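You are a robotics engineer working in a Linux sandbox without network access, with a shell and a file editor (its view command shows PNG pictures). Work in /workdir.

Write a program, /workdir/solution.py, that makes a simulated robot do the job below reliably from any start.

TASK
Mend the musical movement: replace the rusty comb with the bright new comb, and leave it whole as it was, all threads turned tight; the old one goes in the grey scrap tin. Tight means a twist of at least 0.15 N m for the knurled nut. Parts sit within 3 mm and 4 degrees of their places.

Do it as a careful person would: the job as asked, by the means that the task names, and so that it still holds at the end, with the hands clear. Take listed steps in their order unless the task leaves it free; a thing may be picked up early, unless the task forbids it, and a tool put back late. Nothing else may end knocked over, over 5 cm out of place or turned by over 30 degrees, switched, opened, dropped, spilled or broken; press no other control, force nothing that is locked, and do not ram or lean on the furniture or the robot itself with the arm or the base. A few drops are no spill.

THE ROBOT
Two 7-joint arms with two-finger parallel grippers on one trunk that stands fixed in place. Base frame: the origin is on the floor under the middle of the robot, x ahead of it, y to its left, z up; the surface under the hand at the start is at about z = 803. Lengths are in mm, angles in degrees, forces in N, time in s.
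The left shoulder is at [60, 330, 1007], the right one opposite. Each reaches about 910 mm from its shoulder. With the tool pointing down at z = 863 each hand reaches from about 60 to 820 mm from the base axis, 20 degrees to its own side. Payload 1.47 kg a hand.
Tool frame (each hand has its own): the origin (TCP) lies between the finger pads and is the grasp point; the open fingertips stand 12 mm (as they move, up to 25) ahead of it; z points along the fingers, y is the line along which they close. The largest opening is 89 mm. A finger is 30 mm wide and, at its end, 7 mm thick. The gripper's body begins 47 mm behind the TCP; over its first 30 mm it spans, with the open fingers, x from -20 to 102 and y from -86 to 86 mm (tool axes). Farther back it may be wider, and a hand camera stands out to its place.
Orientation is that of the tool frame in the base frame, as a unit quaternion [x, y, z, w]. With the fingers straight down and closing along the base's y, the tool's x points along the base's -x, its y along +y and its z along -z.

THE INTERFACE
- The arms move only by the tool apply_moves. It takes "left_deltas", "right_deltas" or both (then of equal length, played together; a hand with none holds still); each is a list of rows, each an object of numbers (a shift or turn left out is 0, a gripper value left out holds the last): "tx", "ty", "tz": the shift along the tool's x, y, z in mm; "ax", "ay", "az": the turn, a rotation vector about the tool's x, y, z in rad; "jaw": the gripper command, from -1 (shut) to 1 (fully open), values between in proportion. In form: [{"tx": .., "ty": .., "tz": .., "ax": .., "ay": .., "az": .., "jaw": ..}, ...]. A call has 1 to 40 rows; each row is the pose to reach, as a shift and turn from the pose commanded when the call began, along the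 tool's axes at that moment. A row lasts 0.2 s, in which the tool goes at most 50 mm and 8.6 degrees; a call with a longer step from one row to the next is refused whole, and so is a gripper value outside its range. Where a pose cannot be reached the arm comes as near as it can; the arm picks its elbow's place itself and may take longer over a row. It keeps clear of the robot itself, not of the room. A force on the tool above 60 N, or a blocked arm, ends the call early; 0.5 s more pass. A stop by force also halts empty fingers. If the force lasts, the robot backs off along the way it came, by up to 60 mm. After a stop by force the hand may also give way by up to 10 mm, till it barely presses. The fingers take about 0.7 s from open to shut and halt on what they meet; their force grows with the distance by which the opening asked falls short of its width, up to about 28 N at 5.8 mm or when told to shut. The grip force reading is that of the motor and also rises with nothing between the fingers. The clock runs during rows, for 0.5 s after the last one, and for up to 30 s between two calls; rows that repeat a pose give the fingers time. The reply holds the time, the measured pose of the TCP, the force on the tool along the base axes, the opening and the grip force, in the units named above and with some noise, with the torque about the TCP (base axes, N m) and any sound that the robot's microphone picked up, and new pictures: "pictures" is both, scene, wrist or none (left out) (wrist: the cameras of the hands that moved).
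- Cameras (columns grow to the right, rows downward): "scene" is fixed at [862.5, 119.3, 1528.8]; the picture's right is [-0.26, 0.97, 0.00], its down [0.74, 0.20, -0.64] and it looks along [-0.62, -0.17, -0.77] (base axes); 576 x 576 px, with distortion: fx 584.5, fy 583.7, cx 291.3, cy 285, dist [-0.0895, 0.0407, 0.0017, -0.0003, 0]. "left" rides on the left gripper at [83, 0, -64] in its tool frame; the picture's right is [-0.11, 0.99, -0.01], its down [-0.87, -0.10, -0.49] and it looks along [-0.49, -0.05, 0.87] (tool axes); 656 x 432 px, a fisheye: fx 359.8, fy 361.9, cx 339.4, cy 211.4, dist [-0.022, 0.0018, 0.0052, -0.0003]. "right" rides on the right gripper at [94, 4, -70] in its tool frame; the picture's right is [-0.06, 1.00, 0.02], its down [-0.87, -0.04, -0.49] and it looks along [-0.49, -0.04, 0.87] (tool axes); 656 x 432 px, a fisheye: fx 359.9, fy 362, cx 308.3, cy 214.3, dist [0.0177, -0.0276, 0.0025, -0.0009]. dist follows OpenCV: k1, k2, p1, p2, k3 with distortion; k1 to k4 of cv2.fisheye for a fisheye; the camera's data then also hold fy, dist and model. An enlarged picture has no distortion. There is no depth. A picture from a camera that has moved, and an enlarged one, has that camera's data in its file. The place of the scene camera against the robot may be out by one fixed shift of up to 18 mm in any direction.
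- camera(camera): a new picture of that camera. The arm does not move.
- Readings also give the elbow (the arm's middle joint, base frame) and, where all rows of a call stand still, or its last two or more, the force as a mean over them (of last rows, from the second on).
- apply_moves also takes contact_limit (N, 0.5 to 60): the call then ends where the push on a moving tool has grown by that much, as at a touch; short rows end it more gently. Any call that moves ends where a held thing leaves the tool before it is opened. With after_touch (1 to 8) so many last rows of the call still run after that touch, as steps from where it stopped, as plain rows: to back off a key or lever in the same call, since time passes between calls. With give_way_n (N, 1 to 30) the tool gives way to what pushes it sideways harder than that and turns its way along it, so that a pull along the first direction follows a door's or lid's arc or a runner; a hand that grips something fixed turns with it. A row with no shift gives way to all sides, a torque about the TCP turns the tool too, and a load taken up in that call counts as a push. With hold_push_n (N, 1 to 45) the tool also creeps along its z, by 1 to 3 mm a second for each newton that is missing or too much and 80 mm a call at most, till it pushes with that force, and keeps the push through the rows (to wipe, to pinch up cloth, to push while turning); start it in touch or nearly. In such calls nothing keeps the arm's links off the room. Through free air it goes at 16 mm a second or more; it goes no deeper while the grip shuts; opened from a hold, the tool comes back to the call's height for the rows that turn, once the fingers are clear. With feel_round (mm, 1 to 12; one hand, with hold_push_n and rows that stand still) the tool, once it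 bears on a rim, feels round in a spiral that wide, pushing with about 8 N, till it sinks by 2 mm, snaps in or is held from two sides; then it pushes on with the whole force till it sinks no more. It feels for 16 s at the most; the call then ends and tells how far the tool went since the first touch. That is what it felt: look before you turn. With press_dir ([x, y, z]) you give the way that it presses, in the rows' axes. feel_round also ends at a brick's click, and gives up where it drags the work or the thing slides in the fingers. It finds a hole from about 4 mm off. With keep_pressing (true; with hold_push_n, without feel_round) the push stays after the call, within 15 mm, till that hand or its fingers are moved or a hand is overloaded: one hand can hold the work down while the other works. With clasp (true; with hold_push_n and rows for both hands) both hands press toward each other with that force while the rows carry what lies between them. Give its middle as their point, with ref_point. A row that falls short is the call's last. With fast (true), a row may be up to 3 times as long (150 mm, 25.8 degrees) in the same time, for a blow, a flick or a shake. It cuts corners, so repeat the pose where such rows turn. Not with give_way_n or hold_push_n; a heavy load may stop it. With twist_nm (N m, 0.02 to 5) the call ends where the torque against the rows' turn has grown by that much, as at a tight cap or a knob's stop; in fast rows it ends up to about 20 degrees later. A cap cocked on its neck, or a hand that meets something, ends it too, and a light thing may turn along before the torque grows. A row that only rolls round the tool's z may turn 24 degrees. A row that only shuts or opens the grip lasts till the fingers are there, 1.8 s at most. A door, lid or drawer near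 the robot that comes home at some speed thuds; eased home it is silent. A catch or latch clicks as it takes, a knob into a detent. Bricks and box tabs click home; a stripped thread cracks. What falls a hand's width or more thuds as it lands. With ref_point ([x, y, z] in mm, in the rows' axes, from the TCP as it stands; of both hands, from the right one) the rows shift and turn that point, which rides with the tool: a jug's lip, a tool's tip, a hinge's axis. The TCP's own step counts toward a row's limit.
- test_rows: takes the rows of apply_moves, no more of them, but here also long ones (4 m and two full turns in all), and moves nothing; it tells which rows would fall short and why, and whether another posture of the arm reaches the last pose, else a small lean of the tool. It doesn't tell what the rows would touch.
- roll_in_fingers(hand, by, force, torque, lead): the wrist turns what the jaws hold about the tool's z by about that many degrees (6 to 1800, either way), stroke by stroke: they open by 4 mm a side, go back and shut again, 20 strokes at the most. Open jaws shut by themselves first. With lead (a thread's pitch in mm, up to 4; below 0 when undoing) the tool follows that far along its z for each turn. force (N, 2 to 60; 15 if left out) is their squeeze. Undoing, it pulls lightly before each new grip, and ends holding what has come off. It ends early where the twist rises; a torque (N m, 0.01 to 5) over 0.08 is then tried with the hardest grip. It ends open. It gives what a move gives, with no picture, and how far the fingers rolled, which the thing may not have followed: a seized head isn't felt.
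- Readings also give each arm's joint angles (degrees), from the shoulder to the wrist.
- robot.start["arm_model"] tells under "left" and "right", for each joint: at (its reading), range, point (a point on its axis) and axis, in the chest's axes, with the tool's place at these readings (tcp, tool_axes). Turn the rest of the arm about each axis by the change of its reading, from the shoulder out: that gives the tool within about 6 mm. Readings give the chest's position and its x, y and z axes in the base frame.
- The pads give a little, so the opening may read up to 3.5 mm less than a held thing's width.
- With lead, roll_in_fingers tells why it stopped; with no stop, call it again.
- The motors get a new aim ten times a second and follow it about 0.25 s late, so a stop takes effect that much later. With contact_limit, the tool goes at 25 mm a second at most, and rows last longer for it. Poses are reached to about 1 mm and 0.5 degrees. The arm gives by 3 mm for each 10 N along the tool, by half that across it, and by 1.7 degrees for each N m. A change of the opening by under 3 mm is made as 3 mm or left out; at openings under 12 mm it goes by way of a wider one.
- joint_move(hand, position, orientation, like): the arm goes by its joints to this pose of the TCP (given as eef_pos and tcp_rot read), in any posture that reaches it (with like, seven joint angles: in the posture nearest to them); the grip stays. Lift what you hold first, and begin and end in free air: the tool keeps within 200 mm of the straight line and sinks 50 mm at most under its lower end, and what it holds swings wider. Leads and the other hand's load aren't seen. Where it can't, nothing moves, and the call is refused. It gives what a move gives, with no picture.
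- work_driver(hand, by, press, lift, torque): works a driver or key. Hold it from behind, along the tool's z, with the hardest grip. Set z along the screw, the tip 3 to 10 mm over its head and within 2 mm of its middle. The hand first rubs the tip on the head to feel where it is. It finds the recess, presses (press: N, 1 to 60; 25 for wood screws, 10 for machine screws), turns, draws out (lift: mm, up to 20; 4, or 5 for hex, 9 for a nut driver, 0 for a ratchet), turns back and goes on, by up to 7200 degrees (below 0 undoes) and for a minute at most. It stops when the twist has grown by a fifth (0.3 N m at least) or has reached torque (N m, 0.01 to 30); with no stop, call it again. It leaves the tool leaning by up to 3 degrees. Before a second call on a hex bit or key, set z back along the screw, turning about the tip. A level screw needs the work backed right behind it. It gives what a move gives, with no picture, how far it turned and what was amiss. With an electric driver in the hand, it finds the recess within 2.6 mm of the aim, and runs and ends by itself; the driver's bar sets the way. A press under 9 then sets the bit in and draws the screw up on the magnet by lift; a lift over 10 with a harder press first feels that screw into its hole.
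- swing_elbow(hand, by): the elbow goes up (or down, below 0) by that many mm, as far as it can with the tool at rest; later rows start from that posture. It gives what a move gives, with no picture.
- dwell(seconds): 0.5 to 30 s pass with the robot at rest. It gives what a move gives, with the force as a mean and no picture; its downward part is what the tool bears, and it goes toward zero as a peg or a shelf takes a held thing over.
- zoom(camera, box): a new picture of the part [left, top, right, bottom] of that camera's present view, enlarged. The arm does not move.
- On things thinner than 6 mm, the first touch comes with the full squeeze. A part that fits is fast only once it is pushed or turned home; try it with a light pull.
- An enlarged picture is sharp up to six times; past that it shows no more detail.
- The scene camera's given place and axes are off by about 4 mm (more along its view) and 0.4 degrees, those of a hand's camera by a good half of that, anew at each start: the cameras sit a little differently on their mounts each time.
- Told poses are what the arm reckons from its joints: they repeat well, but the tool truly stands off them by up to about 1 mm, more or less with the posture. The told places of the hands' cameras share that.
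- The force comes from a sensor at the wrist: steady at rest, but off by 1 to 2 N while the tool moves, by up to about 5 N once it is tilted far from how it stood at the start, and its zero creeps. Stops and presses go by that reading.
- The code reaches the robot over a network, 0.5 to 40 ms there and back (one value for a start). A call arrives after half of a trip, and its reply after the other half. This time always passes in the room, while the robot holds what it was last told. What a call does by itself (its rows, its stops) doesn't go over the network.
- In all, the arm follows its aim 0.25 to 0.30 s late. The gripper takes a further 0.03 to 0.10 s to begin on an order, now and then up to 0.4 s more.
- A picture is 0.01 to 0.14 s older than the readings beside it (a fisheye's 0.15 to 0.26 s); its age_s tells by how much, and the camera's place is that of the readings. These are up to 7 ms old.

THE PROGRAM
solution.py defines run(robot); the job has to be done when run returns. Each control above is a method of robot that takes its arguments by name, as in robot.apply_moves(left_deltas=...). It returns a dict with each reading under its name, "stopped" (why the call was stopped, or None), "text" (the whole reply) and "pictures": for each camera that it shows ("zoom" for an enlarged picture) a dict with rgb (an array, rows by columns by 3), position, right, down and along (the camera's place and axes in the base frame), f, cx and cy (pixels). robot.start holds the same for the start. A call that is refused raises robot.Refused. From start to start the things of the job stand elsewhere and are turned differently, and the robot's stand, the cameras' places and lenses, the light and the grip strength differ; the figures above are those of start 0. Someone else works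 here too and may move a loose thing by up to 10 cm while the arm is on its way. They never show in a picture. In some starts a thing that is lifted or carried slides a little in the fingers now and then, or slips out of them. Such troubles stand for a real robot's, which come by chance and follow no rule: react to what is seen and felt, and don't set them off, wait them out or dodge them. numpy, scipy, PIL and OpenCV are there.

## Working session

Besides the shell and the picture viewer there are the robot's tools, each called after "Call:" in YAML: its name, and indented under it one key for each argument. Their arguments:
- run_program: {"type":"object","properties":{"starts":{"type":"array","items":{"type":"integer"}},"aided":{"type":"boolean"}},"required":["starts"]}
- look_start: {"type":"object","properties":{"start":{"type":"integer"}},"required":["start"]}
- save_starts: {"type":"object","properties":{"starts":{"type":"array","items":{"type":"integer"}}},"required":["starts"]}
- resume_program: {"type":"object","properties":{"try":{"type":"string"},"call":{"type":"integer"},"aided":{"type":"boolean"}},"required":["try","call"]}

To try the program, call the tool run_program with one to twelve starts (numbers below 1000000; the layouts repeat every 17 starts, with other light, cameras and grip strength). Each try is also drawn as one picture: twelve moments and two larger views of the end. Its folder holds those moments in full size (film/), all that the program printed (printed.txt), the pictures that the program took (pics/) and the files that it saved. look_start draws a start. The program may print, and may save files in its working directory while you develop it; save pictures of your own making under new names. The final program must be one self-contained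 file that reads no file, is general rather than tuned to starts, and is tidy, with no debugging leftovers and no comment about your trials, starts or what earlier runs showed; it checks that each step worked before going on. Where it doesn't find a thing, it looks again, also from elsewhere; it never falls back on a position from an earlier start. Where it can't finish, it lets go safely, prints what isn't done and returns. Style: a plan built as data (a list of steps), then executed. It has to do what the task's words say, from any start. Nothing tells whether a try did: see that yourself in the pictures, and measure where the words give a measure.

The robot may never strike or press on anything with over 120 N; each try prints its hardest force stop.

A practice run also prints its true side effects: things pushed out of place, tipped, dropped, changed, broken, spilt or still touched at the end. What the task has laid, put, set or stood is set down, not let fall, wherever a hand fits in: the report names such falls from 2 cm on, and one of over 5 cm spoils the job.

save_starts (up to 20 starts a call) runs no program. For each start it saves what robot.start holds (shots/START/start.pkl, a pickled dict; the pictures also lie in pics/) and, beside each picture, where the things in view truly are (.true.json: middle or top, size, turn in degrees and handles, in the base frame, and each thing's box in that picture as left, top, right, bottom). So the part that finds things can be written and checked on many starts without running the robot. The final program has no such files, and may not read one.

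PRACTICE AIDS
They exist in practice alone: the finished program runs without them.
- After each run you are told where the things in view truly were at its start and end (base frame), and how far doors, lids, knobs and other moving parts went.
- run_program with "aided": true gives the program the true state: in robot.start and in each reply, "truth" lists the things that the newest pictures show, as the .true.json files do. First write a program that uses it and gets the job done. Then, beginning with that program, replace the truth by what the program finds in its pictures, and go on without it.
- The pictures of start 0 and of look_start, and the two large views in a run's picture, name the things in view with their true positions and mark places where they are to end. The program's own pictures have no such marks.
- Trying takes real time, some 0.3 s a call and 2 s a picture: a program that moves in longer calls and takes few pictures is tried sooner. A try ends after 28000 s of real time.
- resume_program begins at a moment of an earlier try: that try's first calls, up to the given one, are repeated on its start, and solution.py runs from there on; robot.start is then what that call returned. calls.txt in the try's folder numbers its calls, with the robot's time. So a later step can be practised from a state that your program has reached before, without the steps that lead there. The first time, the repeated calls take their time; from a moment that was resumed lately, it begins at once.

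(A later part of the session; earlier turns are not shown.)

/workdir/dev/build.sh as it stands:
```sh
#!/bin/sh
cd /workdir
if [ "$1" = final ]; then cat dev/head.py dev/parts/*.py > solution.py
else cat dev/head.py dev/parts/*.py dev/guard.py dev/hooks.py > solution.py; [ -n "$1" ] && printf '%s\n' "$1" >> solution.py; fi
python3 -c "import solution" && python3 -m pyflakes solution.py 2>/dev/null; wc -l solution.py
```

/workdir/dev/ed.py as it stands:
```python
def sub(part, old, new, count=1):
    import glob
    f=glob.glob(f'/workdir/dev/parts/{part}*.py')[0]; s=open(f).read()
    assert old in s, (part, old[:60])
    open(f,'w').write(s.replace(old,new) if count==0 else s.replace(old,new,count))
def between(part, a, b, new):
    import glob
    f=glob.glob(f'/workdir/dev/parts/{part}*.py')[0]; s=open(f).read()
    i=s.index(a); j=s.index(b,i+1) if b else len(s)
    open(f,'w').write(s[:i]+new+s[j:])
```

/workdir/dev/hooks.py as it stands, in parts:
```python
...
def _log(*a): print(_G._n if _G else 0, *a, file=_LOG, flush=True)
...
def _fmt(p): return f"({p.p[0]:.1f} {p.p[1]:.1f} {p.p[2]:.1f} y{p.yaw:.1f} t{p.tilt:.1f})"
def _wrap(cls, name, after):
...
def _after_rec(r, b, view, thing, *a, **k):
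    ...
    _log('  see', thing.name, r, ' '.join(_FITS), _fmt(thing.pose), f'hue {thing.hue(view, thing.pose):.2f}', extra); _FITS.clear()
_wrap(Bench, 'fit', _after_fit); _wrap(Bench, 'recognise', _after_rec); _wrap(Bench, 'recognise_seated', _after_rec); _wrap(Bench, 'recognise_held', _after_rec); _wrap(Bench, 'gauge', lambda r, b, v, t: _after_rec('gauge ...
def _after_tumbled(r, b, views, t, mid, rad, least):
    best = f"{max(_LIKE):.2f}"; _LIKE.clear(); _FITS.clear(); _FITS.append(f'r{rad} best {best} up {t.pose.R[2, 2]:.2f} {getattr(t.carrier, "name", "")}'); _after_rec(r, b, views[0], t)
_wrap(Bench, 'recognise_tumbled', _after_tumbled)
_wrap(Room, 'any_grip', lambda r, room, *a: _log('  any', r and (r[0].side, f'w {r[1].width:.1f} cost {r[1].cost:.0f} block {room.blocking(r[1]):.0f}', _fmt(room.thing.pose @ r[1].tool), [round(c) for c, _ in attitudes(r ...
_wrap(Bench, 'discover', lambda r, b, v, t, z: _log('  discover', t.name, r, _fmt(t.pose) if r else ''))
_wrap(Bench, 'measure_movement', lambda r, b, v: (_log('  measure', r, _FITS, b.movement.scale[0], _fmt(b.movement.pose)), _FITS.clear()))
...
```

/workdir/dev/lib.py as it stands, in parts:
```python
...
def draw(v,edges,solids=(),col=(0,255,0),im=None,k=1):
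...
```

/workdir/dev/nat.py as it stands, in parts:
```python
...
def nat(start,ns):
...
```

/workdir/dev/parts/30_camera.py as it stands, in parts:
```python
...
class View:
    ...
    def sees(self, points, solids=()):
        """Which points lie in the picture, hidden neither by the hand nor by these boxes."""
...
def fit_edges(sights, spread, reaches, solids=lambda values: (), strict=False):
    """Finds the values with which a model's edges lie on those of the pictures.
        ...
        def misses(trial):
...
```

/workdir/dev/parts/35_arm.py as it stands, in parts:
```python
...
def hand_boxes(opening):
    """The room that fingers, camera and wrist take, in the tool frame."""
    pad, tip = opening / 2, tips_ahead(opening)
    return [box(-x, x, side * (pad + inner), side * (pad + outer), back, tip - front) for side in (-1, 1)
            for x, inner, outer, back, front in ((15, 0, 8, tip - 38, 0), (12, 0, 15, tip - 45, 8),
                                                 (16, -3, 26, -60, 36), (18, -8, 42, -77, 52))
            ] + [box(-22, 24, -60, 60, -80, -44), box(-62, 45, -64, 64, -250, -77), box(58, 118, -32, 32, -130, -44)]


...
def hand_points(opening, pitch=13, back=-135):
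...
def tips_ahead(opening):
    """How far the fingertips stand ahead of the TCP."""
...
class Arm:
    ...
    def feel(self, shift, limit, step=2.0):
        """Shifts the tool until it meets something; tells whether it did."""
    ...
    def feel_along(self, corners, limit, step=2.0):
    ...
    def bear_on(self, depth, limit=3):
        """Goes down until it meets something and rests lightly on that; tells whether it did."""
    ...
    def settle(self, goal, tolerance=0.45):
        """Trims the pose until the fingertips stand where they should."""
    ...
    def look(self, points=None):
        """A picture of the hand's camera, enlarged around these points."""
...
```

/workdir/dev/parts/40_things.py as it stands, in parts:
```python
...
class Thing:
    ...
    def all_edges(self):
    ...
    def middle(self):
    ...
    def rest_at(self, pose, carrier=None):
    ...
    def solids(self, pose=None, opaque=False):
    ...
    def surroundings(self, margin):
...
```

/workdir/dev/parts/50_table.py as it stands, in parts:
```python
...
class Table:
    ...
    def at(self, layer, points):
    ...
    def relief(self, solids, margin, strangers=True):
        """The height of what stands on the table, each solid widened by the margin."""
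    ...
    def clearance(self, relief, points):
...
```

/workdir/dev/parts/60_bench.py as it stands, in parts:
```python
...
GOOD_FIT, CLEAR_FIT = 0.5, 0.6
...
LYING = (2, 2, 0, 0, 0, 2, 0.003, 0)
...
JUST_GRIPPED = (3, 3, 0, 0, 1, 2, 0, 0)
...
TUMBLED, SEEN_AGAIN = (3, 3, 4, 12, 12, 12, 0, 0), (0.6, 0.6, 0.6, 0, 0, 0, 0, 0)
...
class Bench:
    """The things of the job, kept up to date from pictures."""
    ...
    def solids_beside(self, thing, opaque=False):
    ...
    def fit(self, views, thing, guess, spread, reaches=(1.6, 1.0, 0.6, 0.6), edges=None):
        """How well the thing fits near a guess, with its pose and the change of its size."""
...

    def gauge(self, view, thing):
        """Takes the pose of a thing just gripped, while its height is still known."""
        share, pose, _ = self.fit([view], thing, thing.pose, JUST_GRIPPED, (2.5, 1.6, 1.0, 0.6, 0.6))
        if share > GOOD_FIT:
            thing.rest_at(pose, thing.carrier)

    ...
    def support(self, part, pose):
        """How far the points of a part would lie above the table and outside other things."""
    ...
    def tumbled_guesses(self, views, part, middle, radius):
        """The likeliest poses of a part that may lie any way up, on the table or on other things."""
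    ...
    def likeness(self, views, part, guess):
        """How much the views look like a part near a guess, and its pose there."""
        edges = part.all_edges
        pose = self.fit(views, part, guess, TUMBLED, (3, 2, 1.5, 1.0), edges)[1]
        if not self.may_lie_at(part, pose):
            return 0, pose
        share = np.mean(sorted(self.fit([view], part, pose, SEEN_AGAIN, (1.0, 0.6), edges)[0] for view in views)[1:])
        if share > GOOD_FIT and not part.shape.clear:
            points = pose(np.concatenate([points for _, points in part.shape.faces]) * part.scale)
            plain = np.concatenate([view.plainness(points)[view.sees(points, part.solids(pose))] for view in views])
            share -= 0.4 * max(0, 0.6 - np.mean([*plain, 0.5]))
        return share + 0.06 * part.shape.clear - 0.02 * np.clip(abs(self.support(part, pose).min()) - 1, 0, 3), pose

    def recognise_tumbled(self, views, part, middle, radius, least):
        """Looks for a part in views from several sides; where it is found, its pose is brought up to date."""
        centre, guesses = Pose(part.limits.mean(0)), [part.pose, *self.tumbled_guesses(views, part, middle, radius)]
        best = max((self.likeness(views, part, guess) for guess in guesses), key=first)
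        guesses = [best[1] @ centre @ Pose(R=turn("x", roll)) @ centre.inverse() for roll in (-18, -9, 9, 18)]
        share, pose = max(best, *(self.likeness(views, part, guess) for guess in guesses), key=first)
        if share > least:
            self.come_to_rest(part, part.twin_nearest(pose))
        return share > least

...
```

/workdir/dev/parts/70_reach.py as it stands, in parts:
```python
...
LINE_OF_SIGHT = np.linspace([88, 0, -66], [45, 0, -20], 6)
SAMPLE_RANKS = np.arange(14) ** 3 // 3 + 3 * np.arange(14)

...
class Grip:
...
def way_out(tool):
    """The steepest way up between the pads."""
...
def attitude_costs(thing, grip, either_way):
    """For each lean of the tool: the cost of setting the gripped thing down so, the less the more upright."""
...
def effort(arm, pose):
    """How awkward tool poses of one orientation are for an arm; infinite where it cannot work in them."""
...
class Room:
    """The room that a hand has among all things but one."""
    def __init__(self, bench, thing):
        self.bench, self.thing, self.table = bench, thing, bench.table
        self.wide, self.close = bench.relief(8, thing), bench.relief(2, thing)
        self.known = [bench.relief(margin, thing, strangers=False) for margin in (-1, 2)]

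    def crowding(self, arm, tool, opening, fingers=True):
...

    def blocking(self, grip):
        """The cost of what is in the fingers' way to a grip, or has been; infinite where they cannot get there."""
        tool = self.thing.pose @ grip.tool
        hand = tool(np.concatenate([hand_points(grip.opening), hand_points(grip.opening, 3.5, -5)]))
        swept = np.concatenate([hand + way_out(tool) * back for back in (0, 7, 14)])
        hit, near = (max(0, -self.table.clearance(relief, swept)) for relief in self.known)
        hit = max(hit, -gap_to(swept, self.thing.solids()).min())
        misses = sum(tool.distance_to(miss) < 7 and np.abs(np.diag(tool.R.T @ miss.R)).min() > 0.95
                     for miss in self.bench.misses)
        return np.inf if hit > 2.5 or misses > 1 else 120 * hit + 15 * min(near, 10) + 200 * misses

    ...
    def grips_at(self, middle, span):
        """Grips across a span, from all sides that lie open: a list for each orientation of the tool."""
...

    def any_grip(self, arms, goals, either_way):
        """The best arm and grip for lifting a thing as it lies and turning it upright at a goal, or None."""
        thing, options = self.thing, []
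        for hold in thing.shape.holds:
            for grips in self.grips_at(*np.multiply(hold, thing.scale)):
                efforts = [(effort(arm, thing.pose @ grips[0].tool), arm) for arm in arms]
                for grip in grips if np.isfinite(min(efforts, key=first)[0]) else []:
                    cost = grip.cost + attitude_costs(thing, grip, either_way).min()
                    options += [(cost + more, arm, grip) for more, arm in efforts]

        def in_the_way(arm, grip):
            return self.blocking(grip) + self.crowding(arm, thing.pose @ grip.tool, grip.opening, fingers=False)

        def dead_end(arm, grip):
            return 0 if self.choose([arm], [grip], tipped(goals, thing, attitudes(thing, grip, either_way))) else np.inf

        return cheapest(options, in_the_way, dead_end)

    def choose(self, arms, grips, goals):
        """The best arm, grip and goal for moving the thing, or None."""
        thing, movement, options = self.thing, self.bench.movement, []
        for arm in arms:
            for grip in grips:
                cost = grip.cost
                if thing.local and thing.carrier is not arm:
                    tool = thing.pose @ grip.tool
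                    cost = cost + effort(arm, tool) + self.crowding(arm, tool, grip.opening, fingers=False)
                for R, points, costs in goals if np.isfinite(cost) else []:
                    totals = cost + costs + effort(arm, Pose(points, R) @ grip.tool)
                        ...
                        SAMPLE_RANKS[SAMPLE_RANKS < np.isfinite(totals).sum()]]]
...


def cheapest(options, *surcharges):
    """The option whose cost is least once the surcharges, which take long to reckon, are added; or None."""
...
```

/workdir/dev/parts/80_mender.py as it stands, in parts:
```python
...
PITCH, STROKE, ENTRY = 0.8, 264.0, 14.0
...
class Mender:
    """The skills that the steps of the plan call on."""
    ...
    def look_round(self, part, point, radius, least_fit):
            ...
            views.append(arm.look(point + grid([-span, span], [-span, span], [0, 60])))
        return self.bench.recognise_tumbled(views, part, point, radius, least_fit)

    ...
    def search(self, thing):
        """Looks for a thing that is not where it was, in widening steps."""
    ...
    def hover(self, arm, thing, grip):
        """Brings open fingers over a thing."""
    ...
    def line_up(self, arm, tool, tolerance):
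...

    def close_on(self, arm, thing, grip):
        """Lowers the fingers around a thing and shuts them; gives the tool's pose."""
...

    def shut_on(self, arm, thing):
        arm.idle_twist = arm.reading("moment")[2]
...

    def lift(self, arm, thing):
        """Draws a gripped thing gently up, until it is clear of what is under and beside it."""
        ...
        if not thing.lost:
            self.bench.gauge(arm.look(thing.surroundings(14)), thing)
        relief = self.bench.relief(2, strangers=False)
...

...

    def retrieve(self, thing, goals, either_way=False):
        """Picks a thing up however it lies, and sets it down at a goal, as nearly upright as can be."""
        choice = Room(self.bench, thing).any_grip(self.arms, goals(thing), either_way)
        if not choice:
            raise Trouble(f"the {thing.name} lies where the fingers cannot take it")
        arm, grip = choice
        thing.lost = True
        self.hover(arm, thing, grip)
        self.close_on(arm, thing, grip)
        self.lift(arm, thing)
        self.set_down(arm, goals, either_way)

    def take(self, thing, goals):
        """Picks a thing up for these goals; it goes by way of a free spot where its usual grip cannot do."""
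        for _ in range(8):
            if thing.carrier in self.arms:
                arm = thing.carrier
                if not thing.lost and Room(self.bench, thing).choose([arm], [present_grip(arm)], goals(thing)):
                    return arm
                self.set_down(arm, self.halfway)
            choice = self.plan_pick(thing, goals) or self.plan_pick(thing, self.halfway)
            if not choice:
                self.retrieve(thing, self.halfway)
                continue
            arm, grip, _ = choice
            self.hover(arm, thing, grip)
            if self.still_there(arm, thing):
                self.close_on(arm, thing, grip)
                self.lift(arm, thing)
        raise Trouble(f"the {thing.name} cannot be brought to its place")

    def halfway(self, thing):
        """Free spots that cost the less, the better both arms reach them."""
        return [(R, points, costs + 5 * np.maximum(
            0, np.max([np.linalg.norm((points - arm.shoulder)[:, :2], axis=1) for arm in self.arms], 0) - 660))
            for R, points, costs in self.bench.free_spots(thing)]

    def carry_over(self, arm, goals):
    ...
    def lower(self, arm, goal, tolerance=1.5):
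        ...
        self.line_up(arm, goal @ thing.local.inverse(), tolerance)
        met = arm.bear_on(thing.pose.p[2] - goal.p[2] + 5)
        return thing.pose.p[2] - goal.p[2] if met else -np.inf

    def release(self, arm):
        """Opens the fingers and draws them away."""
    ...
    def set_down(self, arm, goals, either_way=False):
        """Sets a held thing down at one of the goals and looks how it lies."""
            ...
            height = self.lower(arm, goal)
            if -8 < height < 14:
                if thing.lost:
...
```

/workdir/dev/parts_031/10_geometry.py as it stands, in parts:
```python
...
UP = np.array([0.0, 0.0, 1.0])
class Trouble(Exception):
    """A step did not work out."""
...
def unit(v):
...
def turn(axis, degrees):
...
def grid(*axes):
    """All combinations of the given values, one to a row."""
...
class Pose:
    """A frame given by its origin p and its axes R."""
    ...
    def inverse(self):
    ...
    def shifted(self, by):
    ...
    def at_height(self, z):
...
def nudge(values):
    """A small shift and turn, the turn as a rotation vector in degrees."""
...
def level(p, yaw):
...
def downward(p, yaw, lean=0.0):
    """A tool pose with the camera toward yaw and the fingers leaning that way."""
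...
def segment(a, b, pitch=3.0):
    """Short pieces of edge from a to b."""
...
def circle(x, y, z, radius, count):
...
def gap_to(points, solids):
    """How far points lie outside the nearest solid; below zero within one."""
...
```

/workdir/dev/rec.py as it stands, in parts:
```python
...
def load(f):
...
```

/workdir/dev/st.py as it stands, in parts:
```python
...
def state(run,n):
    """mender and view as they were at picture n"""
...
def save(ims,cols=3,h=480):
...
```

```bash
cd /workdir/dev; python3 - <<'E'
from ed import *
sub('35_arm','(12, 0, 15, tip - 45, 8)','(8.5, 0, 14.3, tip - 45, 11)')
sub('70_reach','''        self.known = [bench.relief(margin, thing, strangers=False) for margin in (-1, 2)]
''','''        self.known = bench.relief(2, thing, strangers=False)
        self.solids = [(frame, limits + np.outer([-1, 1], np.ptp(limits, axis=0) < [5, 5, 0]))     # thin ones widened
                       for frame, limits in bench.solids_beside(thing)]

    def overlap(self, *point_sets):
        """How deep points reach into the other things of the job."""
        points = np.concatenate(point_sets)
        return -gap_to(points[points[:, 2] < self.table.at(self.wide, points)], self.solids).min(initial=0)
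''')
between('70_reach','    def blocking(self, grip):','        misses = sum(','''    def blocking(self, grip, way=(), leeway=1.0):
        """The cost of what is in the fingers' way to a grip and on from it, or has been; infinite if they are barred."""
        tool = self.thing.pose @ grip.tool
        hand = np.concatenate([hand_points(grip.opening), hand_points(grip.opening, 3.5, -5)])
        swept = np.concatenate([tool(hand) + way_out(tool) * back for back in (0, 7, 14, 21)])
        near = max(0, -self.table.clearance(self.known, swept))
        hit = max(self.overlap(swept, *((pose @ grip.tool)(hand) for pose in way)),
                  -gap_to(swept, self.thing.solids()).min())
''')
sub('70_reach','if hit > 2.5 or misses > 1','if hit > leeway or misses > 1')
between('70_reach','    def any_grip(','        def dead_end(','''    def way_up(self):
        """Poses that take the thing out from under the cylinder until it can go straight up, if it needs any."""
        pose, axes = self.thing.pose, Pose(self.thing.middle, self.bench.movement.pose.R)
        points, options = self.thing.all_edges[::2, 0], []
        least = self.overlap(pose(points)) + 0.5
        for aside, up, roll in grid(range(-12, 13, 3), [0, 4, 8, 12], range(-45, 46, 15)):
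            way = [axes @ nudge(share * np.array([0, aside, up, roll, 0, 0])) @ axes.inverse() @ pose
                   for share in (0.25, 0.5, 0.75, 1) if aside or up or roll]
            options.append((abs(aside) + up + abs(roll) / 3, way))

        def rubbing(way):
            risen = [[pose, *way][-1].shifted(UP * z) for z in range(2, 33, 3)]
            return 60 * max(0, self.overlap(*(step(points) for step in way + risen)) - least)

        return cheapest(options, rubbing)[0]

    def any_grip(self, arms, way, goals, either_way, leeway):
        """The best arm and grip for lifting a thing as it lies and turning it upright at a goal, or None."""
        thing, options = self.thing, []
        ends = [thing.pose, *way[-1:]]
        for hold in thing.shape.holds:
            for grips in self.grips_at(*np.multiply(hold, thing.scale)):
                efforts = [(max(effort(arm, end @ grips[0].tool) for end in ends), arm) for arm in arms]
                for grip in grips if np.isfinite(min(efforts, key=first)[0]) else []:
                    cost = grip.cost + attitude_costs(thing, grip, either_way).min()
                    options += [(cost + more, arm, grip) for more, arm in efforts]

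        def in_the_way(arm, grip):
            crowding = max(self.crowding(arm, end @ grip.tool, grip.opening, fingers=False) for end in ends)
            return crowding + self.blocking(grip, way, leeway)

''')
sub('70_reach','''    def choose(self, arms, grips, goals):''','''    def best_stroke(self, ahead):
        """The cost and the length of the best push of the thing in one direction; less where it ends more in the open."""
        points, options = self.thing.pose(self.thing.all_edges[::2, 0]), [(np.inf, 0)]
        for length in range(5, 91, 5):
            moved = points + ahead * length
            if self.overlap(moved) > self.overlap(points) + 1 or self.table.at(self.table.inland, moved).mean() < 20:
                break
            cramped = np.mean(self.table.at(self.wide, moved) > self.thing.middle[2])
            options += [(600 * cramped + length, length)] if length > 10 else []
        return min(options)

    def any_push(self, arms):
        """The best arm, place for its shut fingers and stroke for pushing the thing into the open, or None."""
        thing, bench, options = self.thing, self.bench, []
        for yaw in np.r_[bench.movement.pose.yaw + np.arange(0, 360, 15), bench.tin.pose.yaw + np.arange(0, 360, 90)]:
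            axes = level(thing.middle, yaw)
            base, length = self.best_stroke(axes.R[:, 0])
            points = (axes.inverse() @ thing.pose)(thing.all_edges[:, 0])
            for roll, aside, z in grid(range(0, 360, 90), range(-6, 7, 2), [-1, 2, 5, 9]) if length else []:
                touched = points[(points[:, 2] > z + 2) & (abs(points[:, 1] - aside) < 15)]
                if len(touched):
                    behind = touched[:, 0].min() - (12 if roll % 180 else 19)
                    tool = axes @ downward([behind, aside, z + tips_ahead(0)], roll)
                    options += [(base + aside ** 2 + 10 * z + effort(arm, tool), arm,
                                 Grip(thing.pose.inverse() @ tool, 0, 0), axes.R[:, 0] * min(length, LONGEST_PUSH))
                                for arm in arms]
        return cheapest(options, lambda arm, grip, stroke: self.crowding(arm, thing.pose @ grip.tool, 0, False)
                        + self.blocking(grip, [thing.pose.shifted(stroke * share) for share in (0.5, 1)]))

    def choose(self, arms, grips, goals):''')
sub('70_reach','''SAMPLE_RANKS =''','''LONGEST_PUSH = 34.0
SAMPLE_RANKS =''')
# mender
between('80_mender','    def close_on(self, arm, thing, grip):','    def shut_on(','''    def reach_down(self, arm, thing, grip):
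        """Lowers the fingers to their place at a thing, which counts as missed until they hold it; gives that pose."""
        tool, arm.grip = thing.pose @ grip.tool, grip
        entry = tool.shifted(way_out(tool) * ENTRY)
        self.bench.misses.append(tool)
        self.line_up(arm, entry, 0.45 if thing.lost else 1.0)
        trim = arm.aim.p[2] - arm.pose.p[2]
        if arm.feel_along([entry.shifted(UP * trim), tool.shifted(UP * trim)], 4):
            if arm.pose.p[2] > tool.p[2] + 2.5:
                raise Trouble(f"the fingers met something on their way to the {thing.name}")
            tool = tool.at_height(max(tool.p[2], arm.pose.p[2] + 0.6))
        arm.settle(tool, 0.6)
        return tool

    def close_on(self, arm, thing, grip):
        """Lowers the fingers around a thing and shuts them; gives the tool's pose."""
        tool = self.reach_down(arm, thing, grip)
        self.shut_on(arm, thing)
        self.bench.misses.pop()
        return tool

''')
between('80_mender','    def retrieve(','    def take(','''    def retrieve(self, thing, goals, either_way=False):
        """Picks a thing up however it lies, and sets it down at a goal, as nearly upright as can be.

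        Where the fingers have no room around it, they push it into the open instead.
        """
        room = Room(self.bench, thing)
        way = room.way_up()
        choice = room.any_grip(self.arms, way, goals(thing), either_way, 1.0)
        push = None if choice else room.any_push(self.arms)
        if push:
            return self.push(thing, *push)
        choice = choice or room.any_grip(self.arms, way, goals(thing), either_way, 2.5)
        thing.lost = True
        if not choice:
            raise Trouble(f"the {thing.name} lies where the fingers cannot take it")
        arm, grip = choice
        steps = [thing.pose.inverse() @ pose @ grip.tool for pose in way]
        self.hover(arm, thing, grip)
        self.bench.look_closer([arm.look(thing.surroundings(14))], thing, SEEN_AGAIN)
        self.close_on(arm, thing, grip)
        arm.feel_along([thing.pose @ step for step in steps], 8)
        thing.rest_at(arm.pose @ grip.tool.inverse() if steps else thing.pose)
        self.lift(arm, thing)
        self.set_down(arm, goals, either_way)

    def push(self, thing, arm, grip, stroke):
        """Pushes a thing along with shut fingers, and looks what has moved."""
        thing.lost = True
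        self.hover(arm, thing, grip)
        self.reach_down(arm, thing, grip)
        arm.feel(stroke, 4)
        arm.feel(-2 * unit(stroke), 4)
        self.release(arm)
        self.search(self.bench.movement)
        self.search(thing)

''')
sub('80_mender','''        return self.bench.recognise_tumbled(views''','''        self.bench.look_closer(views, self.bench.movement, LYING)
        return self.bench.recognise_tumbled(views''')
sub('60_bench','''    def gauge(self, view, thing):
        """Takes the pose of a thing just gripped, while its height is still known."""
        share, pose, _ = self.fit([view], thing, thing.pose, JUST_GRIPPED, (2.5, 1.6, 1.0, 0.6, 0.6))
        if share > GOOD_FIT:
''','''    def look_closer(self, views, thing, spread):
        """Trims the pose of a thing that is nearly known."""
        edges = thing.all_edges if thing.lost else None
        share, pose, _ = self.fit(views, thing, thing.pose, spread, (2.5, 1.6, 1.0, 0.6, 0.6), edges)
        if share > GOOD_FIT:
''')
sub('80_mender','self.bench.gauge(arm.look(thing.surroundings(14)), thing)','self.bench.look_closer([arm.look(thing.surroundings(14))], thing, JUST_GRIPPED)')
s=open('hooks.py').read()
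s=s.replace("_wrap(Bench, 'gauge', lambda r, b, v, t: _after_rec('gauge', b, v, t))","_wrap(Bench, 'look_closer', lambda r, b, v, t, s: _after_rec('closer', b, v[0], t))")
s=s.replace("block {room.blocking(r[1]):.0f}","block {room.blocking(r[1], a[1], a[4]):.0f} way {len(a[1])} lee {a[4]}").replace("r[1], a[2])","r[1], a[3])")
s=s.replace("_wrap(Bench, 'discover'","_wrap(Room, 'any_push', lambda r, room, *a: _log('  push', r and (r[0].side, _fmt(room.bench.movement.pose.inverse() @ room.thing.pose @ r[1].tool), (r[2] @ room.bench.movement.pose.R).round()), 'cpu', round(_time.process_time())))\n_wrap(Bench, 'discover'")
s=s.replace("""up {t.pose.R[2, 2]:.2f} {getattr(t.carrier, "name", "")}')""","""up {t.pose.R[2, 2]:.2f} {getattr(t.carrier, "name", "")} L{_loc(b, t)}')""")
s=s.replace("def _after_tumbled","def _loc(b, t):\n    l = b.movement.pose.inverse() @ t.pose; return np.r_[l.p / t.scale, Rotation.from_matrix(l.R).as_euler('ZYX', degrees=True)].round().astype(int).tolist()\ndef _after_tumbled")
open('hooks.py','w').write(s)
E
cat > t.py <<'E'
from nat import *
import time
P=pickle.load(open('nat.pkl','rb'))
def show(m,t,l):
    b=m.bench; mv=b.movement; old=t.pose; t.rest_at(mv.pose@l); t0=time.time()
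    f=lambda p:np.r_[(mv.pose.inverse()@p).p/mv.scale,Rotation.from_matrix((mv.pose.inverse()@p).R).as_euler('ZYX',degrees=True)].round()
    room=Room(b,t); way=room.way_up(); print(t.name,f(t.pose),'way',[f(p) for p in way[-1:]],round(time.time()-t0,1))
    r=room.any_grip(m.arms,way,m.halfway(t),False,1.0)
    if r: tool=t.pose@r[1].tool; print('   grip',r[0].side,round(r[1].width,1),round(r[1].cost),round(room.blocking(r[1],way)),'tip',f(tool@Pose([0,0,tips_ahead(r[1].width)])),round(time.time()-t0,1))
    else:
        print('   none',round(time.time()-t0,1)); r=room.any_push(m.arms); print('   push',r and (r[0].side,f(t.pose@r[1].tool@Pose([0,0,24.5])),(r[2]@mv.pose.R).round()),round(time.time()-t0,1))
    t.rest_at(old)
for st_ in (209,219):
    m,_=nat(st_,[]); p=m.bench.parts; s=m.bench.movement.scale
    def L(x,y,z,a=0,b=0,c=0): return Pose(np.array([x,y,z])*s,Rotation.from_euler('ZYX',[a,b,c],degrees=True).as_matrix())
    show(m,p['new comb'],L(0.3,-6.35,35.75,0,0,-21)); show(m,p['new comb'],L(0,9.2,48,180,0,-59))
    show(m,p['clamp bar'],L(0,-5,25.3)); show(m,p['first nut'],L(20,-4,25.3)); show(m,p['first nut'],L(20,-12,36.5,0,0,-90))
E
python3 t.py
```

```text
scale 1.0225243633191976
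new comb [  0.  -6.  36.   0.   0. -21.] way [array([  0., -14.,  50.,   0.,   0., -51.])] 0.3
   grip right 85.2 502 0 tip [   0.  -14.   38.  -90.   20. -180.] 8.0
new comb [ -0.   9.  48. 180.   0. -59.] way [] 0.0
   grip left 85.2 462 71 tip [  -0.    6.   50.   90.  -60. -180.] 11.2
clamp bar [-0. -5. 25.  0.  0.  0.] way [] 0.0
   grip right 77.7 84 150 tip [   0.  -10.   23.  -90.   -0. -180.] 7.1
first nut [20. -4. 25.  0.  0.  0.] way [] 0.0
   none 11.2
   push ('right', array([-10.,  -6.,  34., 180.,   0., 180.]), array([34., -0.,  0.])) 12.0
first nut [ 20. -12.  36.   0.   0. -90.] way [] 0.0
   grip right 23.0 130 8 tip [ 20. -13.  38. -90. -10. 180.] 4.9
scale 0.9748659245507656
new comb [  0.  -6.  36.   0.   0. -21.] way [array([  0.,  -7.,  53.,   0.,   0., -66.])] 0.3
   grip left 81.2 256 2 tip [   0.   -1.   39.   90.  -60. -180.] 11.8
new comb [ -0.   9.  48. 180.   0. -59.] way [] 0.0
   grip left 81.2 271 12 tip [ -0.   6.  50.  90. -50. 180.] 3.6
clamp bar [-0. -5. 25.  0.  0.  0.] way [] 0.0
   grip right 74.1 76 150 tip [  0. -10.  23. -90.  -0. 180.] 6.5
first nut [20. -4. 25.  0.  0.  0.] way [] 0.0
   grip right 21.9 76 184 tip [  20.  -15.   36.  -90.  -30. -180.] 10.6
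first nut [ 20. -12.  37.   0.   0. -90.] way [] 0.0
   grip right 21.9 76 139 tip [  20.  -14.   39.  -90.  -30. -180.] 6.1
```

```bash
cd /workdir/dev; python3 - <<'E'
from ed import *
sub('70_reach','''        hit = max(self.overlap(swept, *((pose @ grip.tool)(hand) for pose in way)),''','''        shut = tool(hand_points(max(0, round(grip.width) - 3), 3.5, -5))
        hit = max(self.overlap(swept, shut, *((pose @ grip.tool)(hand) for pose in way)),''')
E
python3 t.py | grep -v way
cat > x_lost.py <<'E'
_mi2=Mender.__init__
def _mi3(m,robot):
    _mi2(m,robot); c=m.bench.parts['new comb']; c.rest_at(m.bench.movement.pose@c.seat); c.lost=True
Mender.__init__=_mi3
PLAN=PLAN[:2]
E
grep "STEP fit the new" ../runs/034_start2*/log.txt; sed -n '503,517p' ../runs/032_start209/calls.txt | tr '\n' ';'
```

```text
scale 1.0225243633191976
   grip right 85.2 502 0 tip [   0.  -14.   38.  -90.   20. -180.] 8.2
   grip left 85.2 462 71 tip [  -0.    6.   50.   90.  -60. -180.] 11.8
   none 14.2
   push None 17.3
   none 13.4
   push ('right', array([-10.,  -6.,  34., 180.,   0., 180.]), array([34., -0.,  0.])) 14.3
   grip right 23.0 130 8 tip [ 20. -13.  38. -90. -10. 180.] 5.8
scale 0.9748659245507656
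   grip left 81.2 256 2 tip [   0.   -1.   39.   90.  -60. -180.] 13.0
   grip left 81.2 271 12 tip [ -0.   6.  50.  90. -50. 180.] 4.0
   none 12.2
   push ('left', array([ 58., -12.,  28., 170.,   0., 180.]), array([-15.,   3.,   0.])) 13.6
   grip right 21.9 76 225 tip [  20.  -15.   36.  -90.  -30. -180.] 13.3
   grip right 21.9 100 151 tip [  20.  -13.   40.  -90.  -30. -180.] 7.9
../runs/034_start209/log.txt:257 STEP fit the new comb t 508.0 real 638 cpu 66
../runs/034_start219/log.txt:251 STEP fit the new comb t 481.9 real 612 cpu 65
503 1148.1 s zoom;504 1149.1 s apply_moves;505 1155.7 s apply_moves;506 1155.8 s zoom;507 1155.9 s zoom;508 1157.5 s apply_moves;509 1158.4 s apply_moves;510 1159.4 s apply_moves;511 1160.4 s apply_moves;512 1161.6 s apply_moves;513 1163.6 s apply_moves;514 1167.5 s apply_moves;515 1168.7 s apply_moves;516 1168.7 s zoom;517 1173.2 s apply_moves;
```

```bash
cd /workdir/dev; cp t.py t_show.py; cat > t.py <<'E'
from st import *
S=[]
for run in ('034_start219','030_start194'):
    ns=[int(f[-7:-4]) for f in sorted(glob.glob(f'../runs/{run}/rec/???.pkl'))]
    got=[]
    for n in [n for n in ns if n>40][::2]:
        m,a,v=state(run,n); v.hand=[]
        if v.sees(a.pose(np.array([[12,a.opening/2+14,-35.]]))).all() and sum(abs(a.opening-o)<4 for o in got)<(2 if a.opening>80 else 1): got.append(a.opening); S.append((a.pose,a.opening,v))
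    print(got)
def E(o,x,out,fr,r):
    c=circle(0,0,0,r,40)[...,[2,0,1]][:20]
    return np.concatenate([(c+[x,o/2+out,tips_ahead(o)-fr])*[1,s,1] for s in (-1,1)])
R=[]
for g in grid([8,12,16],[11,14],[40,45,50],[6]):
    d,sh=fit_edges(lambda d:[(v,p(E(o,*(g+d)))) for p,o,v in S],[3,3,3,2],(1.6,1,0.6,0.6)); R.append((sh,g+d))
R.sort(key=first)
for r in R[-3:]: print(r)
def bx(b):
    c=grid(*b.T); return np.concatenate([segment(p,q,1) for i,p in enumerate(c) for q in c[:i] if np.sum(p!=q)==1])
ims=[]
for p,o,v in (min(S,key=lambda s:s[1]),max(S,key=lambda s:s[1])):
    v.rgb=(255*(v.rgb/255.)**0.55).astype('u1'); im=draw(v,p(E(o,*R[-1][1])),k=2); im=draw(v,p(bx(hand_boxes(o)[6])),im=im,k=2,col=(255,0,255)); ims.append(im[im.shape[0]*6//10:])
save(ims,1,400)
E
python3 t.py && echo ok
```

```text
[37.8, 33.6, 26.9, 88.3, 14.7]
[19.1, 34.0, 88.4, 88.4, 38.0]
(np.float64(0.552484485920864), array([10.3 , 13.39, 44.47,  4.66]))
(np.float64(0.5742175707390204), array([14.29, 11.44, 47.06,  5.37]))
(np.float64(0.6088069470845844), array([16.98, 10.23, 48.33,  4.68]))
ok
```

View /workdir/dev/v.png

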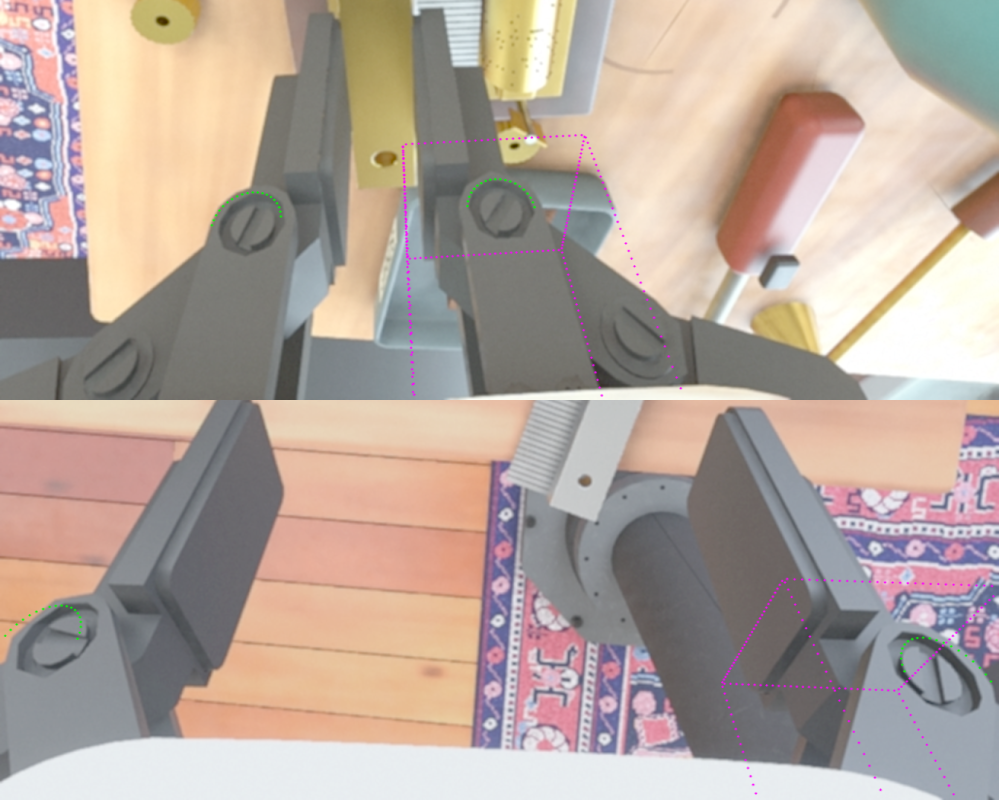

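```bash
cd /workdir/dev; python3 - <<'E'
from ed import *
sub('35_arm','(16, -3, 26, -60, 36), (18, -8, 42, -77, 52)','(16, -3, 19, -60, 40), (18, -8, 42, -77, 51)')
E
python3 t_show.py | grep -v way; python3 resume.py 034_start209 262 'fit the new comb' x_lost.py
```

```text
scale 1.0225243633191976
   grip right 85.2 502 0 tip [   0.  -14.   38.  -90.   20. -180.] 8.0
   grip left 85.2 462 71 tip [  -0.    6.   50.   90.  -60. -180.] 11.4
   none 11.6
   push ('right', array([ 56.,  -7.,  28., 180.,   0., 180.]), array([-34.,   0.,   0.])) 13.6
   none 10.7
   push ('right', array([-10.,  -6.,  34., 180.,   0., 180.]), array([34., -0.,  0.])) 11.4
   grip right 23.0 130 8 tip [ 20. -13.  38. -90. -10. 180.] 4.5
scale 0.9748659245507656
   grip left 81.2 256 2 tip [   0.   -1.   39.   90.  -60. -180.] 10.8
   grip left 81.2 271 12 tip [ -0.   6.  50.  90. -50. 180.] 3.1
   none 9.9
   push ('right', array([ 57.,  -7.,  28., 180.,   0., 180.]), array([-34.,   0.,   0.])) 10.5
   grip right 21.9 76 225 tip [  20.  -15.   36.  -90.  -30. -180.] 10.5
   grip right 21.9 100 151 tip [  20.  -13.   40.  -90.  -30. -180.] 6.8
2112 solution.py
```

Call:
resume_program:
  try: "032_start209"
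  call: 513
  aided: true

```text
start 209: the program ran to its end; ended at 1332 s after 67 calls; force stops 0; side effects: none; picture: runs/035_start209/film.png
truly, at the start (base frame, mm): bright new comb middle [559.0, 122.0, 812.0], turned -136.0 degrees; brass clamp bar middle [596.0, 23.0, 862.0], turned -135.0 degrees; clear dust cover middle [614.0, 6.0, 870.0], turned -135.0 degrees; knurled nut middle [615.0, 43.0, 872.0], turned -135.0 degrees; knurled nut middle [577.0, 4.0, 873.0], turned 69.0 degrees; rusty comb middle [604.0, 16.0, 852.0], turned -135.0 degrees; scrap tin top [469.0, -141.0, 810.0], turned 133.0 degrees; grey scrap tin middle [469.0, -141.0, 817.0], turned 133.0 degrees; musical movement middle [614.0, 6.0, 841.0], turned -135.0 degrees; lighter trigger middle [575.0, -235.0, 837.0], slid to -0.0 (shut 0.0, open 3.0); long gas lighter middle [554.0, -259.0, 818.0], turned -131.0 degrees; plant jug middle [749.0, -128.0, 867.0], turned -61.0 degrees
truly, at the end (base frame, mm): bright new comb middle [842.0, 306.0, 812.0], turned 130.0 degrees; brass clamp bar middle [456.0, -5.0, 810.0], turned -134.0 degrees; clear dust cover middle [779.0, 83.0, 848.0], turned -51.0 degrees; knurled nut middle [720.0, 216.0, 813.0], turned -141.0 degrees; knurled nut middle [660.0, 163.0, 813.0], turned 117.0 degrees; rusty comb middle [471.0, -135.0, 816.0], turned -48.0 degrees; scrap tin top [469.0, -141.0, 810.0], turned 133.0 degrees
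truly, parts that move: lighter trigger slides from 0 (shut) to 3 (open) mm: -0 at the start, -0 to -0 on the way, -0 at the end; music box lid turns from 0 (shut) to 100 (open) degrees: -0 at the start, -0 to -0 on the way, -0 at the end; music box crank turns from 0 (shut) to 360 (open) degrees: -0 at the start, -0 to -0 on the way, -0 at the end; typewriter stop key slides from 0 (shut) to 11 (open) mm: -0 at the start, -0 to -0 on the way, -0 at the end; typewriter comma key slides from 0 (shut) to 11 (open) mm: -0 at the start, -0 to -0 on the way, -0 at the end; typewriter L key slides from 0 (shut) to 11 (open) mm: -0 at the start, -0 to -0 on the way, -0 at the end; typewriter M key slides from 0 (shut) to 11 (open) mm: -0 at the start, -0 to -0 on the way, -0 at the end; typewriter space bar slides from 0 (shut) to 9 (open) mm: -0 at the start, -0 to -0 on the way, -0 at the end
fit the new comb: the new comb does not come free
fit the new comb: no place for the new comb is within reach
fit the new comb: no place for the new comb is within reach
fit the new comb: no place for the new comb is within reach
fit the new comb: no place for the new comb is within reach
fit the new comb: no place for the new comb is within reach
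fit the new comb: no place for the new comb is within reach
set down what is held: no place for the new comb is within reach
set down what is held: no place for the new comb is within reach
set down what is held: no place for the new comb is within reach
set down what is held: no place for the new comb is within reach
set down what is held: no place for the new comb is within reach
set down what is held: no place for the new comb is within reach
set down what is held: no place for the new comb is within reach
Not done: fit the new comb
```

```bash
cd /workdir/runs/035_start209; cut -c1-220 log.txt | uniq -f1 | head -30; sed -n '14,42p' moves.txt | sed 's/ real [0-9]*//; s/ M \[[^]]*\]//' | cut -c1-230
```

```text
0   lens left [ 0.76  2.11 -1.28]
0   lens right [-2.05  3.97 -0.42]
0 STEP recover t 1163.6 real 3 cpu 1
1 STEP fit the new comb t 1165.7 real 5 cpu 1
10   see movement closer 0.67 (612.2 4.9 806.4 y-134.1 t0.0) hue -1.41  ERR -1.3 0.2 0.4 y-0 T0
10   see new comb True r100 best 0.70 up -0.94  L[0, -2, 45, 180, 1, -160] (610.5 6.6 852.0 y45.6 t19.6) hue 0.00  ERR -1.3 -2.3 17.6 y180 T21
19   see movement closer 0.64 (612.3 4.9 806.4 y-134.1 t0.0) hue -1.41  ERR -1.3 0.0 0.4 y-0 T0
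19   see new comb True r28 best 0.76 up -0.94  L[0, -2, 45, 180, 1, -160] (610.5 6.5 852.4 y45.9 t20.4) hue 0.00  ERR -1.2 -2.4 17.9 y180 T21
19   any ('left', 'w 85.2 cost 446 block 22 way 4 lee 1.0', '(604.9 12.1 856.3 y-43.2 t60.0)', [448, 478]) cpu 22
22   see new comb closer 0.86 (610.1 6.6 852.9 y45.9 t20.4) hue -0.00  ERR 2.2 -0.9 18.3 y180 T21
29   grip new comb left 85.3 w 85.2 roll -14 tilt 60 stretch 390 dz 1.0
33 TROUBLE the new comb does not come free
40   lower new comb -inf (558.5 106.8 835.1 y-158.1 t69.6) up 0.35 tool tilt 30
43   lower new comb -inf (738.7 220.9 835.1 y-146.1 t69.6) up 0.35 tool tilt 30
47   lower new comb -inf (835.6 301.4 836.2 y-50.1 t75.6) up 0.25 tool tilt 24
47 TROUBLE no place for the new comb is within reach
52 STEP set down what is held t 1300.5 real 148 cpu 24
52 TROUBLE no place for the new comb is within reach
58 STEP let go t 1314.0 real 163 cpu 26
63 STEP take the hands away t 1325.6 real 174 cpu 26
65 END t 1331.5 real 177 cpu 26
17 left t 1211.2 rows 31 {} p [624.0, 16.6, 954.4] F [-0.2, 0.1, 0.0] open 88.8 J [55.8, 44.5, -45.6, 66.2, 30.4, 80.6, 73.5]  
18 left t 1212.0 rows 1 {} p [624.0, 16.6, 954.4] F [-0.4, 0.0, -0.2] open 88.8 J [55.8, 44.5, -45.6, 66.2, 30.4, 80.6, 73.5]  
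20 left t 1222.7 rows 1 {} p [624.0, 16.7, 954.3] F [-0.4, -0.1, -0.1] open 88.8 J [55.8, 44.5, -45.6, 66.2, 30.4, 80.6, 73.5]  
21 left t 1227.7 rows 22 {} p [605.5, 12.2, 892.7] F [-0.6, -1.1, 0.1] open 88.8 J [44.2, 20.8, -15.6, 116.5, 136.6, 22.7, -140.9]  
23 left t 1229.0 rows 3 {} p [605.5, 12.2, 892.7] F [-0.9, -1.4, -0.2] open 88.8 J [44.2, 20.8, -15.5, 116.5, 136.6, 22.7, -140.8]  
24 left t 1229.9 rows 2 {} p [604.7, 12.3, 892.7] F [-0.6, -1.2, 0.2] open 88.8 J [44.3, 20.7, -15.6, 116.7, 136.7, 22.7, -141.0]  
25 left t 1234.3 rows 19 {'contact_limit': 4} p [605.0, 12.6, 856.3] F [-0.6, -1.5, -0.1] open 88.8 J [44.6, 25.2, -16.7, 116.8, 141.6, 26.9, -145.4]  
26 left t 1235.3 rows 2 {} p [604.9, 12.4, 856.3] F [-0.5, -1.5, -0.2] open 88.8 J [44.6, 25.2, -16.7, 116.8, 141.6, 26.9, -145.4]  
27 left t 1236.2 rows 2 {} p [603.5, 11.7, 856.5] F [-0.5, -1.8, 0.0] open 88.8 J [44.7, 25.1, -16.7, 116.9, 141.8, 26.9, -145.6]  
28 left t 1237.2 rows 2 {} p [604.6, 12.5, 857.6] F [-0.6, -1.5, -0.2] open 88.8 J [44.6, 25.0, -16.7, 116.9, 141.5, 26.8, -145.3]  
29 left t 1238.7 rows 1 {} p [604.5, 12.6, 857.7] F [-0.9, -1.5, -0.3] open 85.3 J [44.6, 25.0, -16.7, 116.9, 141.4, 26.8, -145.3]  
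30 left t 1240.0 rows 4 {'contact_limit': 8} p [605.5, 11.8, 857.5] F [-3.4, 0.9, 0.5] open 85.3 J [44.6, 25.2, -16.6, 116.5, 141.4, 26.5, -145.1]  
31 left t 1241.3 rows 12 {'contact_limit': 7} p [606.0, 10.3, 857.9] F [-2.5, 0.7, 0.0] open 85.3 J [44.7, 25.3, -16.4, 116.0, 140.6, 25.7, -144.2] stopped in row 4 (left hand): the force on the tool changed by as much as was aske
32 left t 1242.6 rows 12 {'contact_limit': 7} p [607.7, 8.1, 864.1] F [0.0, -2.5, 2.5] open 85.3 J [45.0, 24.9, -16.8, 116.0, 141.5, 26.2, -145.2] stopped in row 4 (left hand): the force on the tool changed by as much as was asked
33 left t 1244.5 rows 10 {'contact_limit': 7} p [606.3, 10.3, 869.7] F [-0.7, -1.8, -1.7] open 85.3 J [44.8, 23.9, -16.6, 116.3, 140.0, 25.5, -143.8] stopped in row 7 (left hand): the force on the tool changed by as much as was as
34 left t 1246.3 rows 6 {} p [606.1, 10.0, 992.3] F [-0.9, -1.6, -1.7] open 85.3 J [43.5, 10.7, -11.7, 115.3, 114.7, 12.9, -119.0]  
35 left t 1250.5 rows 18 {} p [300.0, 419.4, 1152.1] F [-0.5, -0.4, -1.4] open 85.3 J [9.5, -42.2, -16.3, 119.7, -11.1, 101.1, -84.2]  
37 left t 1254.9 rows 7 {} p [527.7, 59.5, 1017.8] F [-0.7, -0.3, -1.3] open 85.3 J [25.2, 12.4, 5.4, 93.2, -1.0, 74.5, 1.0]  
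38 left t 1261.0 rows 26 {} p [556.6, 110.5, 872.4] F [-1.0, -1.4, -1.3] open 85.3 J [20.2, 11.8, -1.0, 125.4, 47.4, 30.8, 92.1]  
39 left t 1262.1 rows 3 {} p [556.7, 110.4, 871.9] F [-0.7, -1.5, -1.2] open 85.3 J [20.2, 11.8, -1.0, 125.4, 47.5, 30.7, 92.0]  
40 left t 1266.1 rows 17 {'contact_limit': 3} p [557.2, 110.5, 838.1] F [-1.1, -1.0, -1.3] open 85.3 J [19.3, 16.1, 0.6, 125.4, 52.8, 27.4, 86.3]  
41 left t 1270.4 rows 17 {} p [736.9, 223.8, 855.0] F [-0.9, -0.6, -1.1] open 85.3 J [9.2, 37.9, -7.1, 89.3, 44.1, 41.8, 97.4]  
42 left t 1271.5 rows 3 {} p [736.9, 223.9, 855.3] F [-0.8, -0.8, -1.5] open 85.3 J [9.2, 37.8, -7.1, 89.3, 44.1, 41.8, 97.4]  
43 left t 1273.9 rows 9 {'contact_limit': 3} p [736.7, 223.9, 837.6] F [-0.5, -1.0, -1.3] open 85.3 J [9.0, 39.6, -6.7, 89.0, 44.6, 40.9, 96.7]  
44 left t 1282.8 rows 40 {} p [833.0, 299.3, 877.8] F [-0.4, -0.3, -1.4] open 85.3 J [1.8, 60.3, 11.5, 46.3, -31.6, 60.0, -121.1]  
45 left t 1283.9 rows 3 {} p [833.0, 299.4, 877.3] F [-0.3, -0.3, -1.2] open 85.3 J [1.8, 60.4, 11.5, 46.3, -31.6, 60.0, -121.0]  
46 left t 1285.1 rows 3 {} p [833.0, 299.4, 877.3] F [-0.4, -0.4, -1.2] open 85.3 J [1.8, 60.4, 11.5, 46.3, -31.6, 60.0, -121.0]  
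47 left t 1289.5 rows 19 {'contact_limit': 3} p [833.5, 299.2, 839.4] F [-0.1, -0.3, -1.4] open 85.3 J [1.7, 62.4, 10.8, 48.6, -32.4, 55.8, -119.2]  
48 left t 1291.8 rows 8 {} p [833.2, 299.4, 877.2] F [0.2, 0.0, -1.6] open 85.3 J [1.8, 60.3, 11.3, 46.3, -31.4, 59.9, -121.1]  
```

```bash
cd /workdir/dev; python3 - <<'E'
from ed import *
sub('60_bench','''        return share + 0.06 * part.shape.clear - 0.02 * np.clip(abs(self.support(part, pose).min()) - 1, 0, 3), pose
''','''        unrest = np.interp(self.support(part, pose).min(), [-8, -1.5, 1, 4], [0.15, 0, 0, 0.06])
        return share + 0.06 * part.shape.clear - unrest, pose
''')
between('60_bench','''        centre, guesses = Pose(part.limits.mean(0)), [part.pose''','''        if share > least:''','''        guesses = [part.pose, *self.tumbled_guesses(views, part, middle, radius)]
        share, pose = max((self.likeness(views, part, guess) for guess in guesses), key=first)
        centre = Pose(part.shape.boxes[0].mean(0) * part.scale)
        for turns in ([turn(axis, 180) for axis in "xyz"], [turn("x", roll) for roll in (-18, -9, 9, 18)]):
            guesses = [pose @ centre @ Pose(R=R) @ centre.inverse() for R in turns]
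            share, pose = max((share, pose), *(self.likeness(views, part, guess) for guess in guesses), key=first)
''')
sub('80_mender','''        met = arm.bear_on(thing.pose.p[2] - goal.p[2] + 5)
''','''        under_hand = arm.pose(hand_points(arm.opening))[:, 2].min() - self.bench.table.z
        met = arm.bear_on(max(thing.pose.p[2] - goal.p[2], under_hand * thing.lost) + 5)
''')
sub('80_mender','if -8 < height < 14:','if -np.inf < height < (24 if thing.lost else 14):')
E
python3 resume.py 034_start209 262 'fit the new comb' x_lost.py
```

```text
2116 solution.py
```

Call:
resume_program:
  try: "032_start209"
  call: 513
  aided: true

```text
start 209: the program ran to its end; ended at 1364 s after 84 calls; force stops 0; side effects: the hand isn't clear of new comb; picture: runs/036_start209/film.png
truly, at the start (base frame, mm): bright new comb middle [559.0, 122.0, 812.0], turned -136.0 degrees; brass clamp bar middle [596.0, 23.0, 862.0], turned -135.0 degrees; clear dust cover middle [614.0, 6.0, 870.0], turned -135.0 degrees; knurled nut middle [615.0, 43.0, 872.0], turned -135.0 degrees; knurled nut middle [577.0, 4.0, 873.0], turned 69.0 degrees; rusty comb middle [604.0, 16.0, 852.0], turned -135.0 degrees; scrap tin top [469.0, -141.0, 810.0], turned 133.0 degrees; grey scrap tin middle [469.0, -141.0, 817.0], turned 133.0 degrees; musical movement middle [614.0, 6.0, 841.0], turned -135.0 degrees; lighter trigger middle [575.0, -235.0, 837.0], slid to -0.0 (shut 0.0, open 3.0); long gas lighter middle [554.0, -259.0, 818.0], turned -131.0 degrees; plant jug middle [749.0, -128.0, 867.0], turned -61.0 degrees
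truly, at the end (base frame, mm): bright new comb middle [601.0, 14.0, 852.0], turned -134.0 degrees; brass clamp bar middle [456.0, -5.0, 810.0], turned -134.0 degrees; clear dust cover middle [779.0, 83.0, 848.0], turned -51.0 degrees; knurled nut middle [720.0, 216.0, 813.0], turned -141.0 degrees; knurled nut middle [660.0, 163.0, 813.0], turned 117.0 degrees; rusty comb middle [471.0, -135.0, 816.0], turned -48.0 degrees; scrap tin top [469.0, -141.0, 810.0], turned 133.0 degrees; musical movement middle [611.0, 4.0, 841.0], turned -134.0 degrees; plant jug middle [749.0, -128.0, 867.0], turned -61.0 degrees; grey scrap tin middle [469.0, -141.0, 817.0], turned 133.0 degrees; long gas lighter middle [554.0, -259.0, 818.0], turned -131.0 degrees; lighter trigger middle [575.0, -235.0, 837.0], slid to -0.0 (shut 0.0, open 3.0); candle snuffer middle [677.0, -321.0, 825.0], turned -123.0 degrees; music box lid middle [927.0, -97.0, 888.0], turned to -0.0 degrees (shut 0.0, open 100.0); walnut music box middle [929.0, -96.0, 844.0], turned -82.0 degrees; pillar candle middle [786.0, -364.0, 856.0], turned -125.0 degrees
truly, parts that move: lighter trigger slides from 0 (shut) to 3 (open) mm: -0 at the start, -0 to -0 on the way, -0 at the end; music box lid turns from 0 (shut) to 100 (open) degrees: -0 at the start, -0 to -0 on the way, -0 at the end
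fit the new comb: the new comb does not come free
The movement is mended.
```

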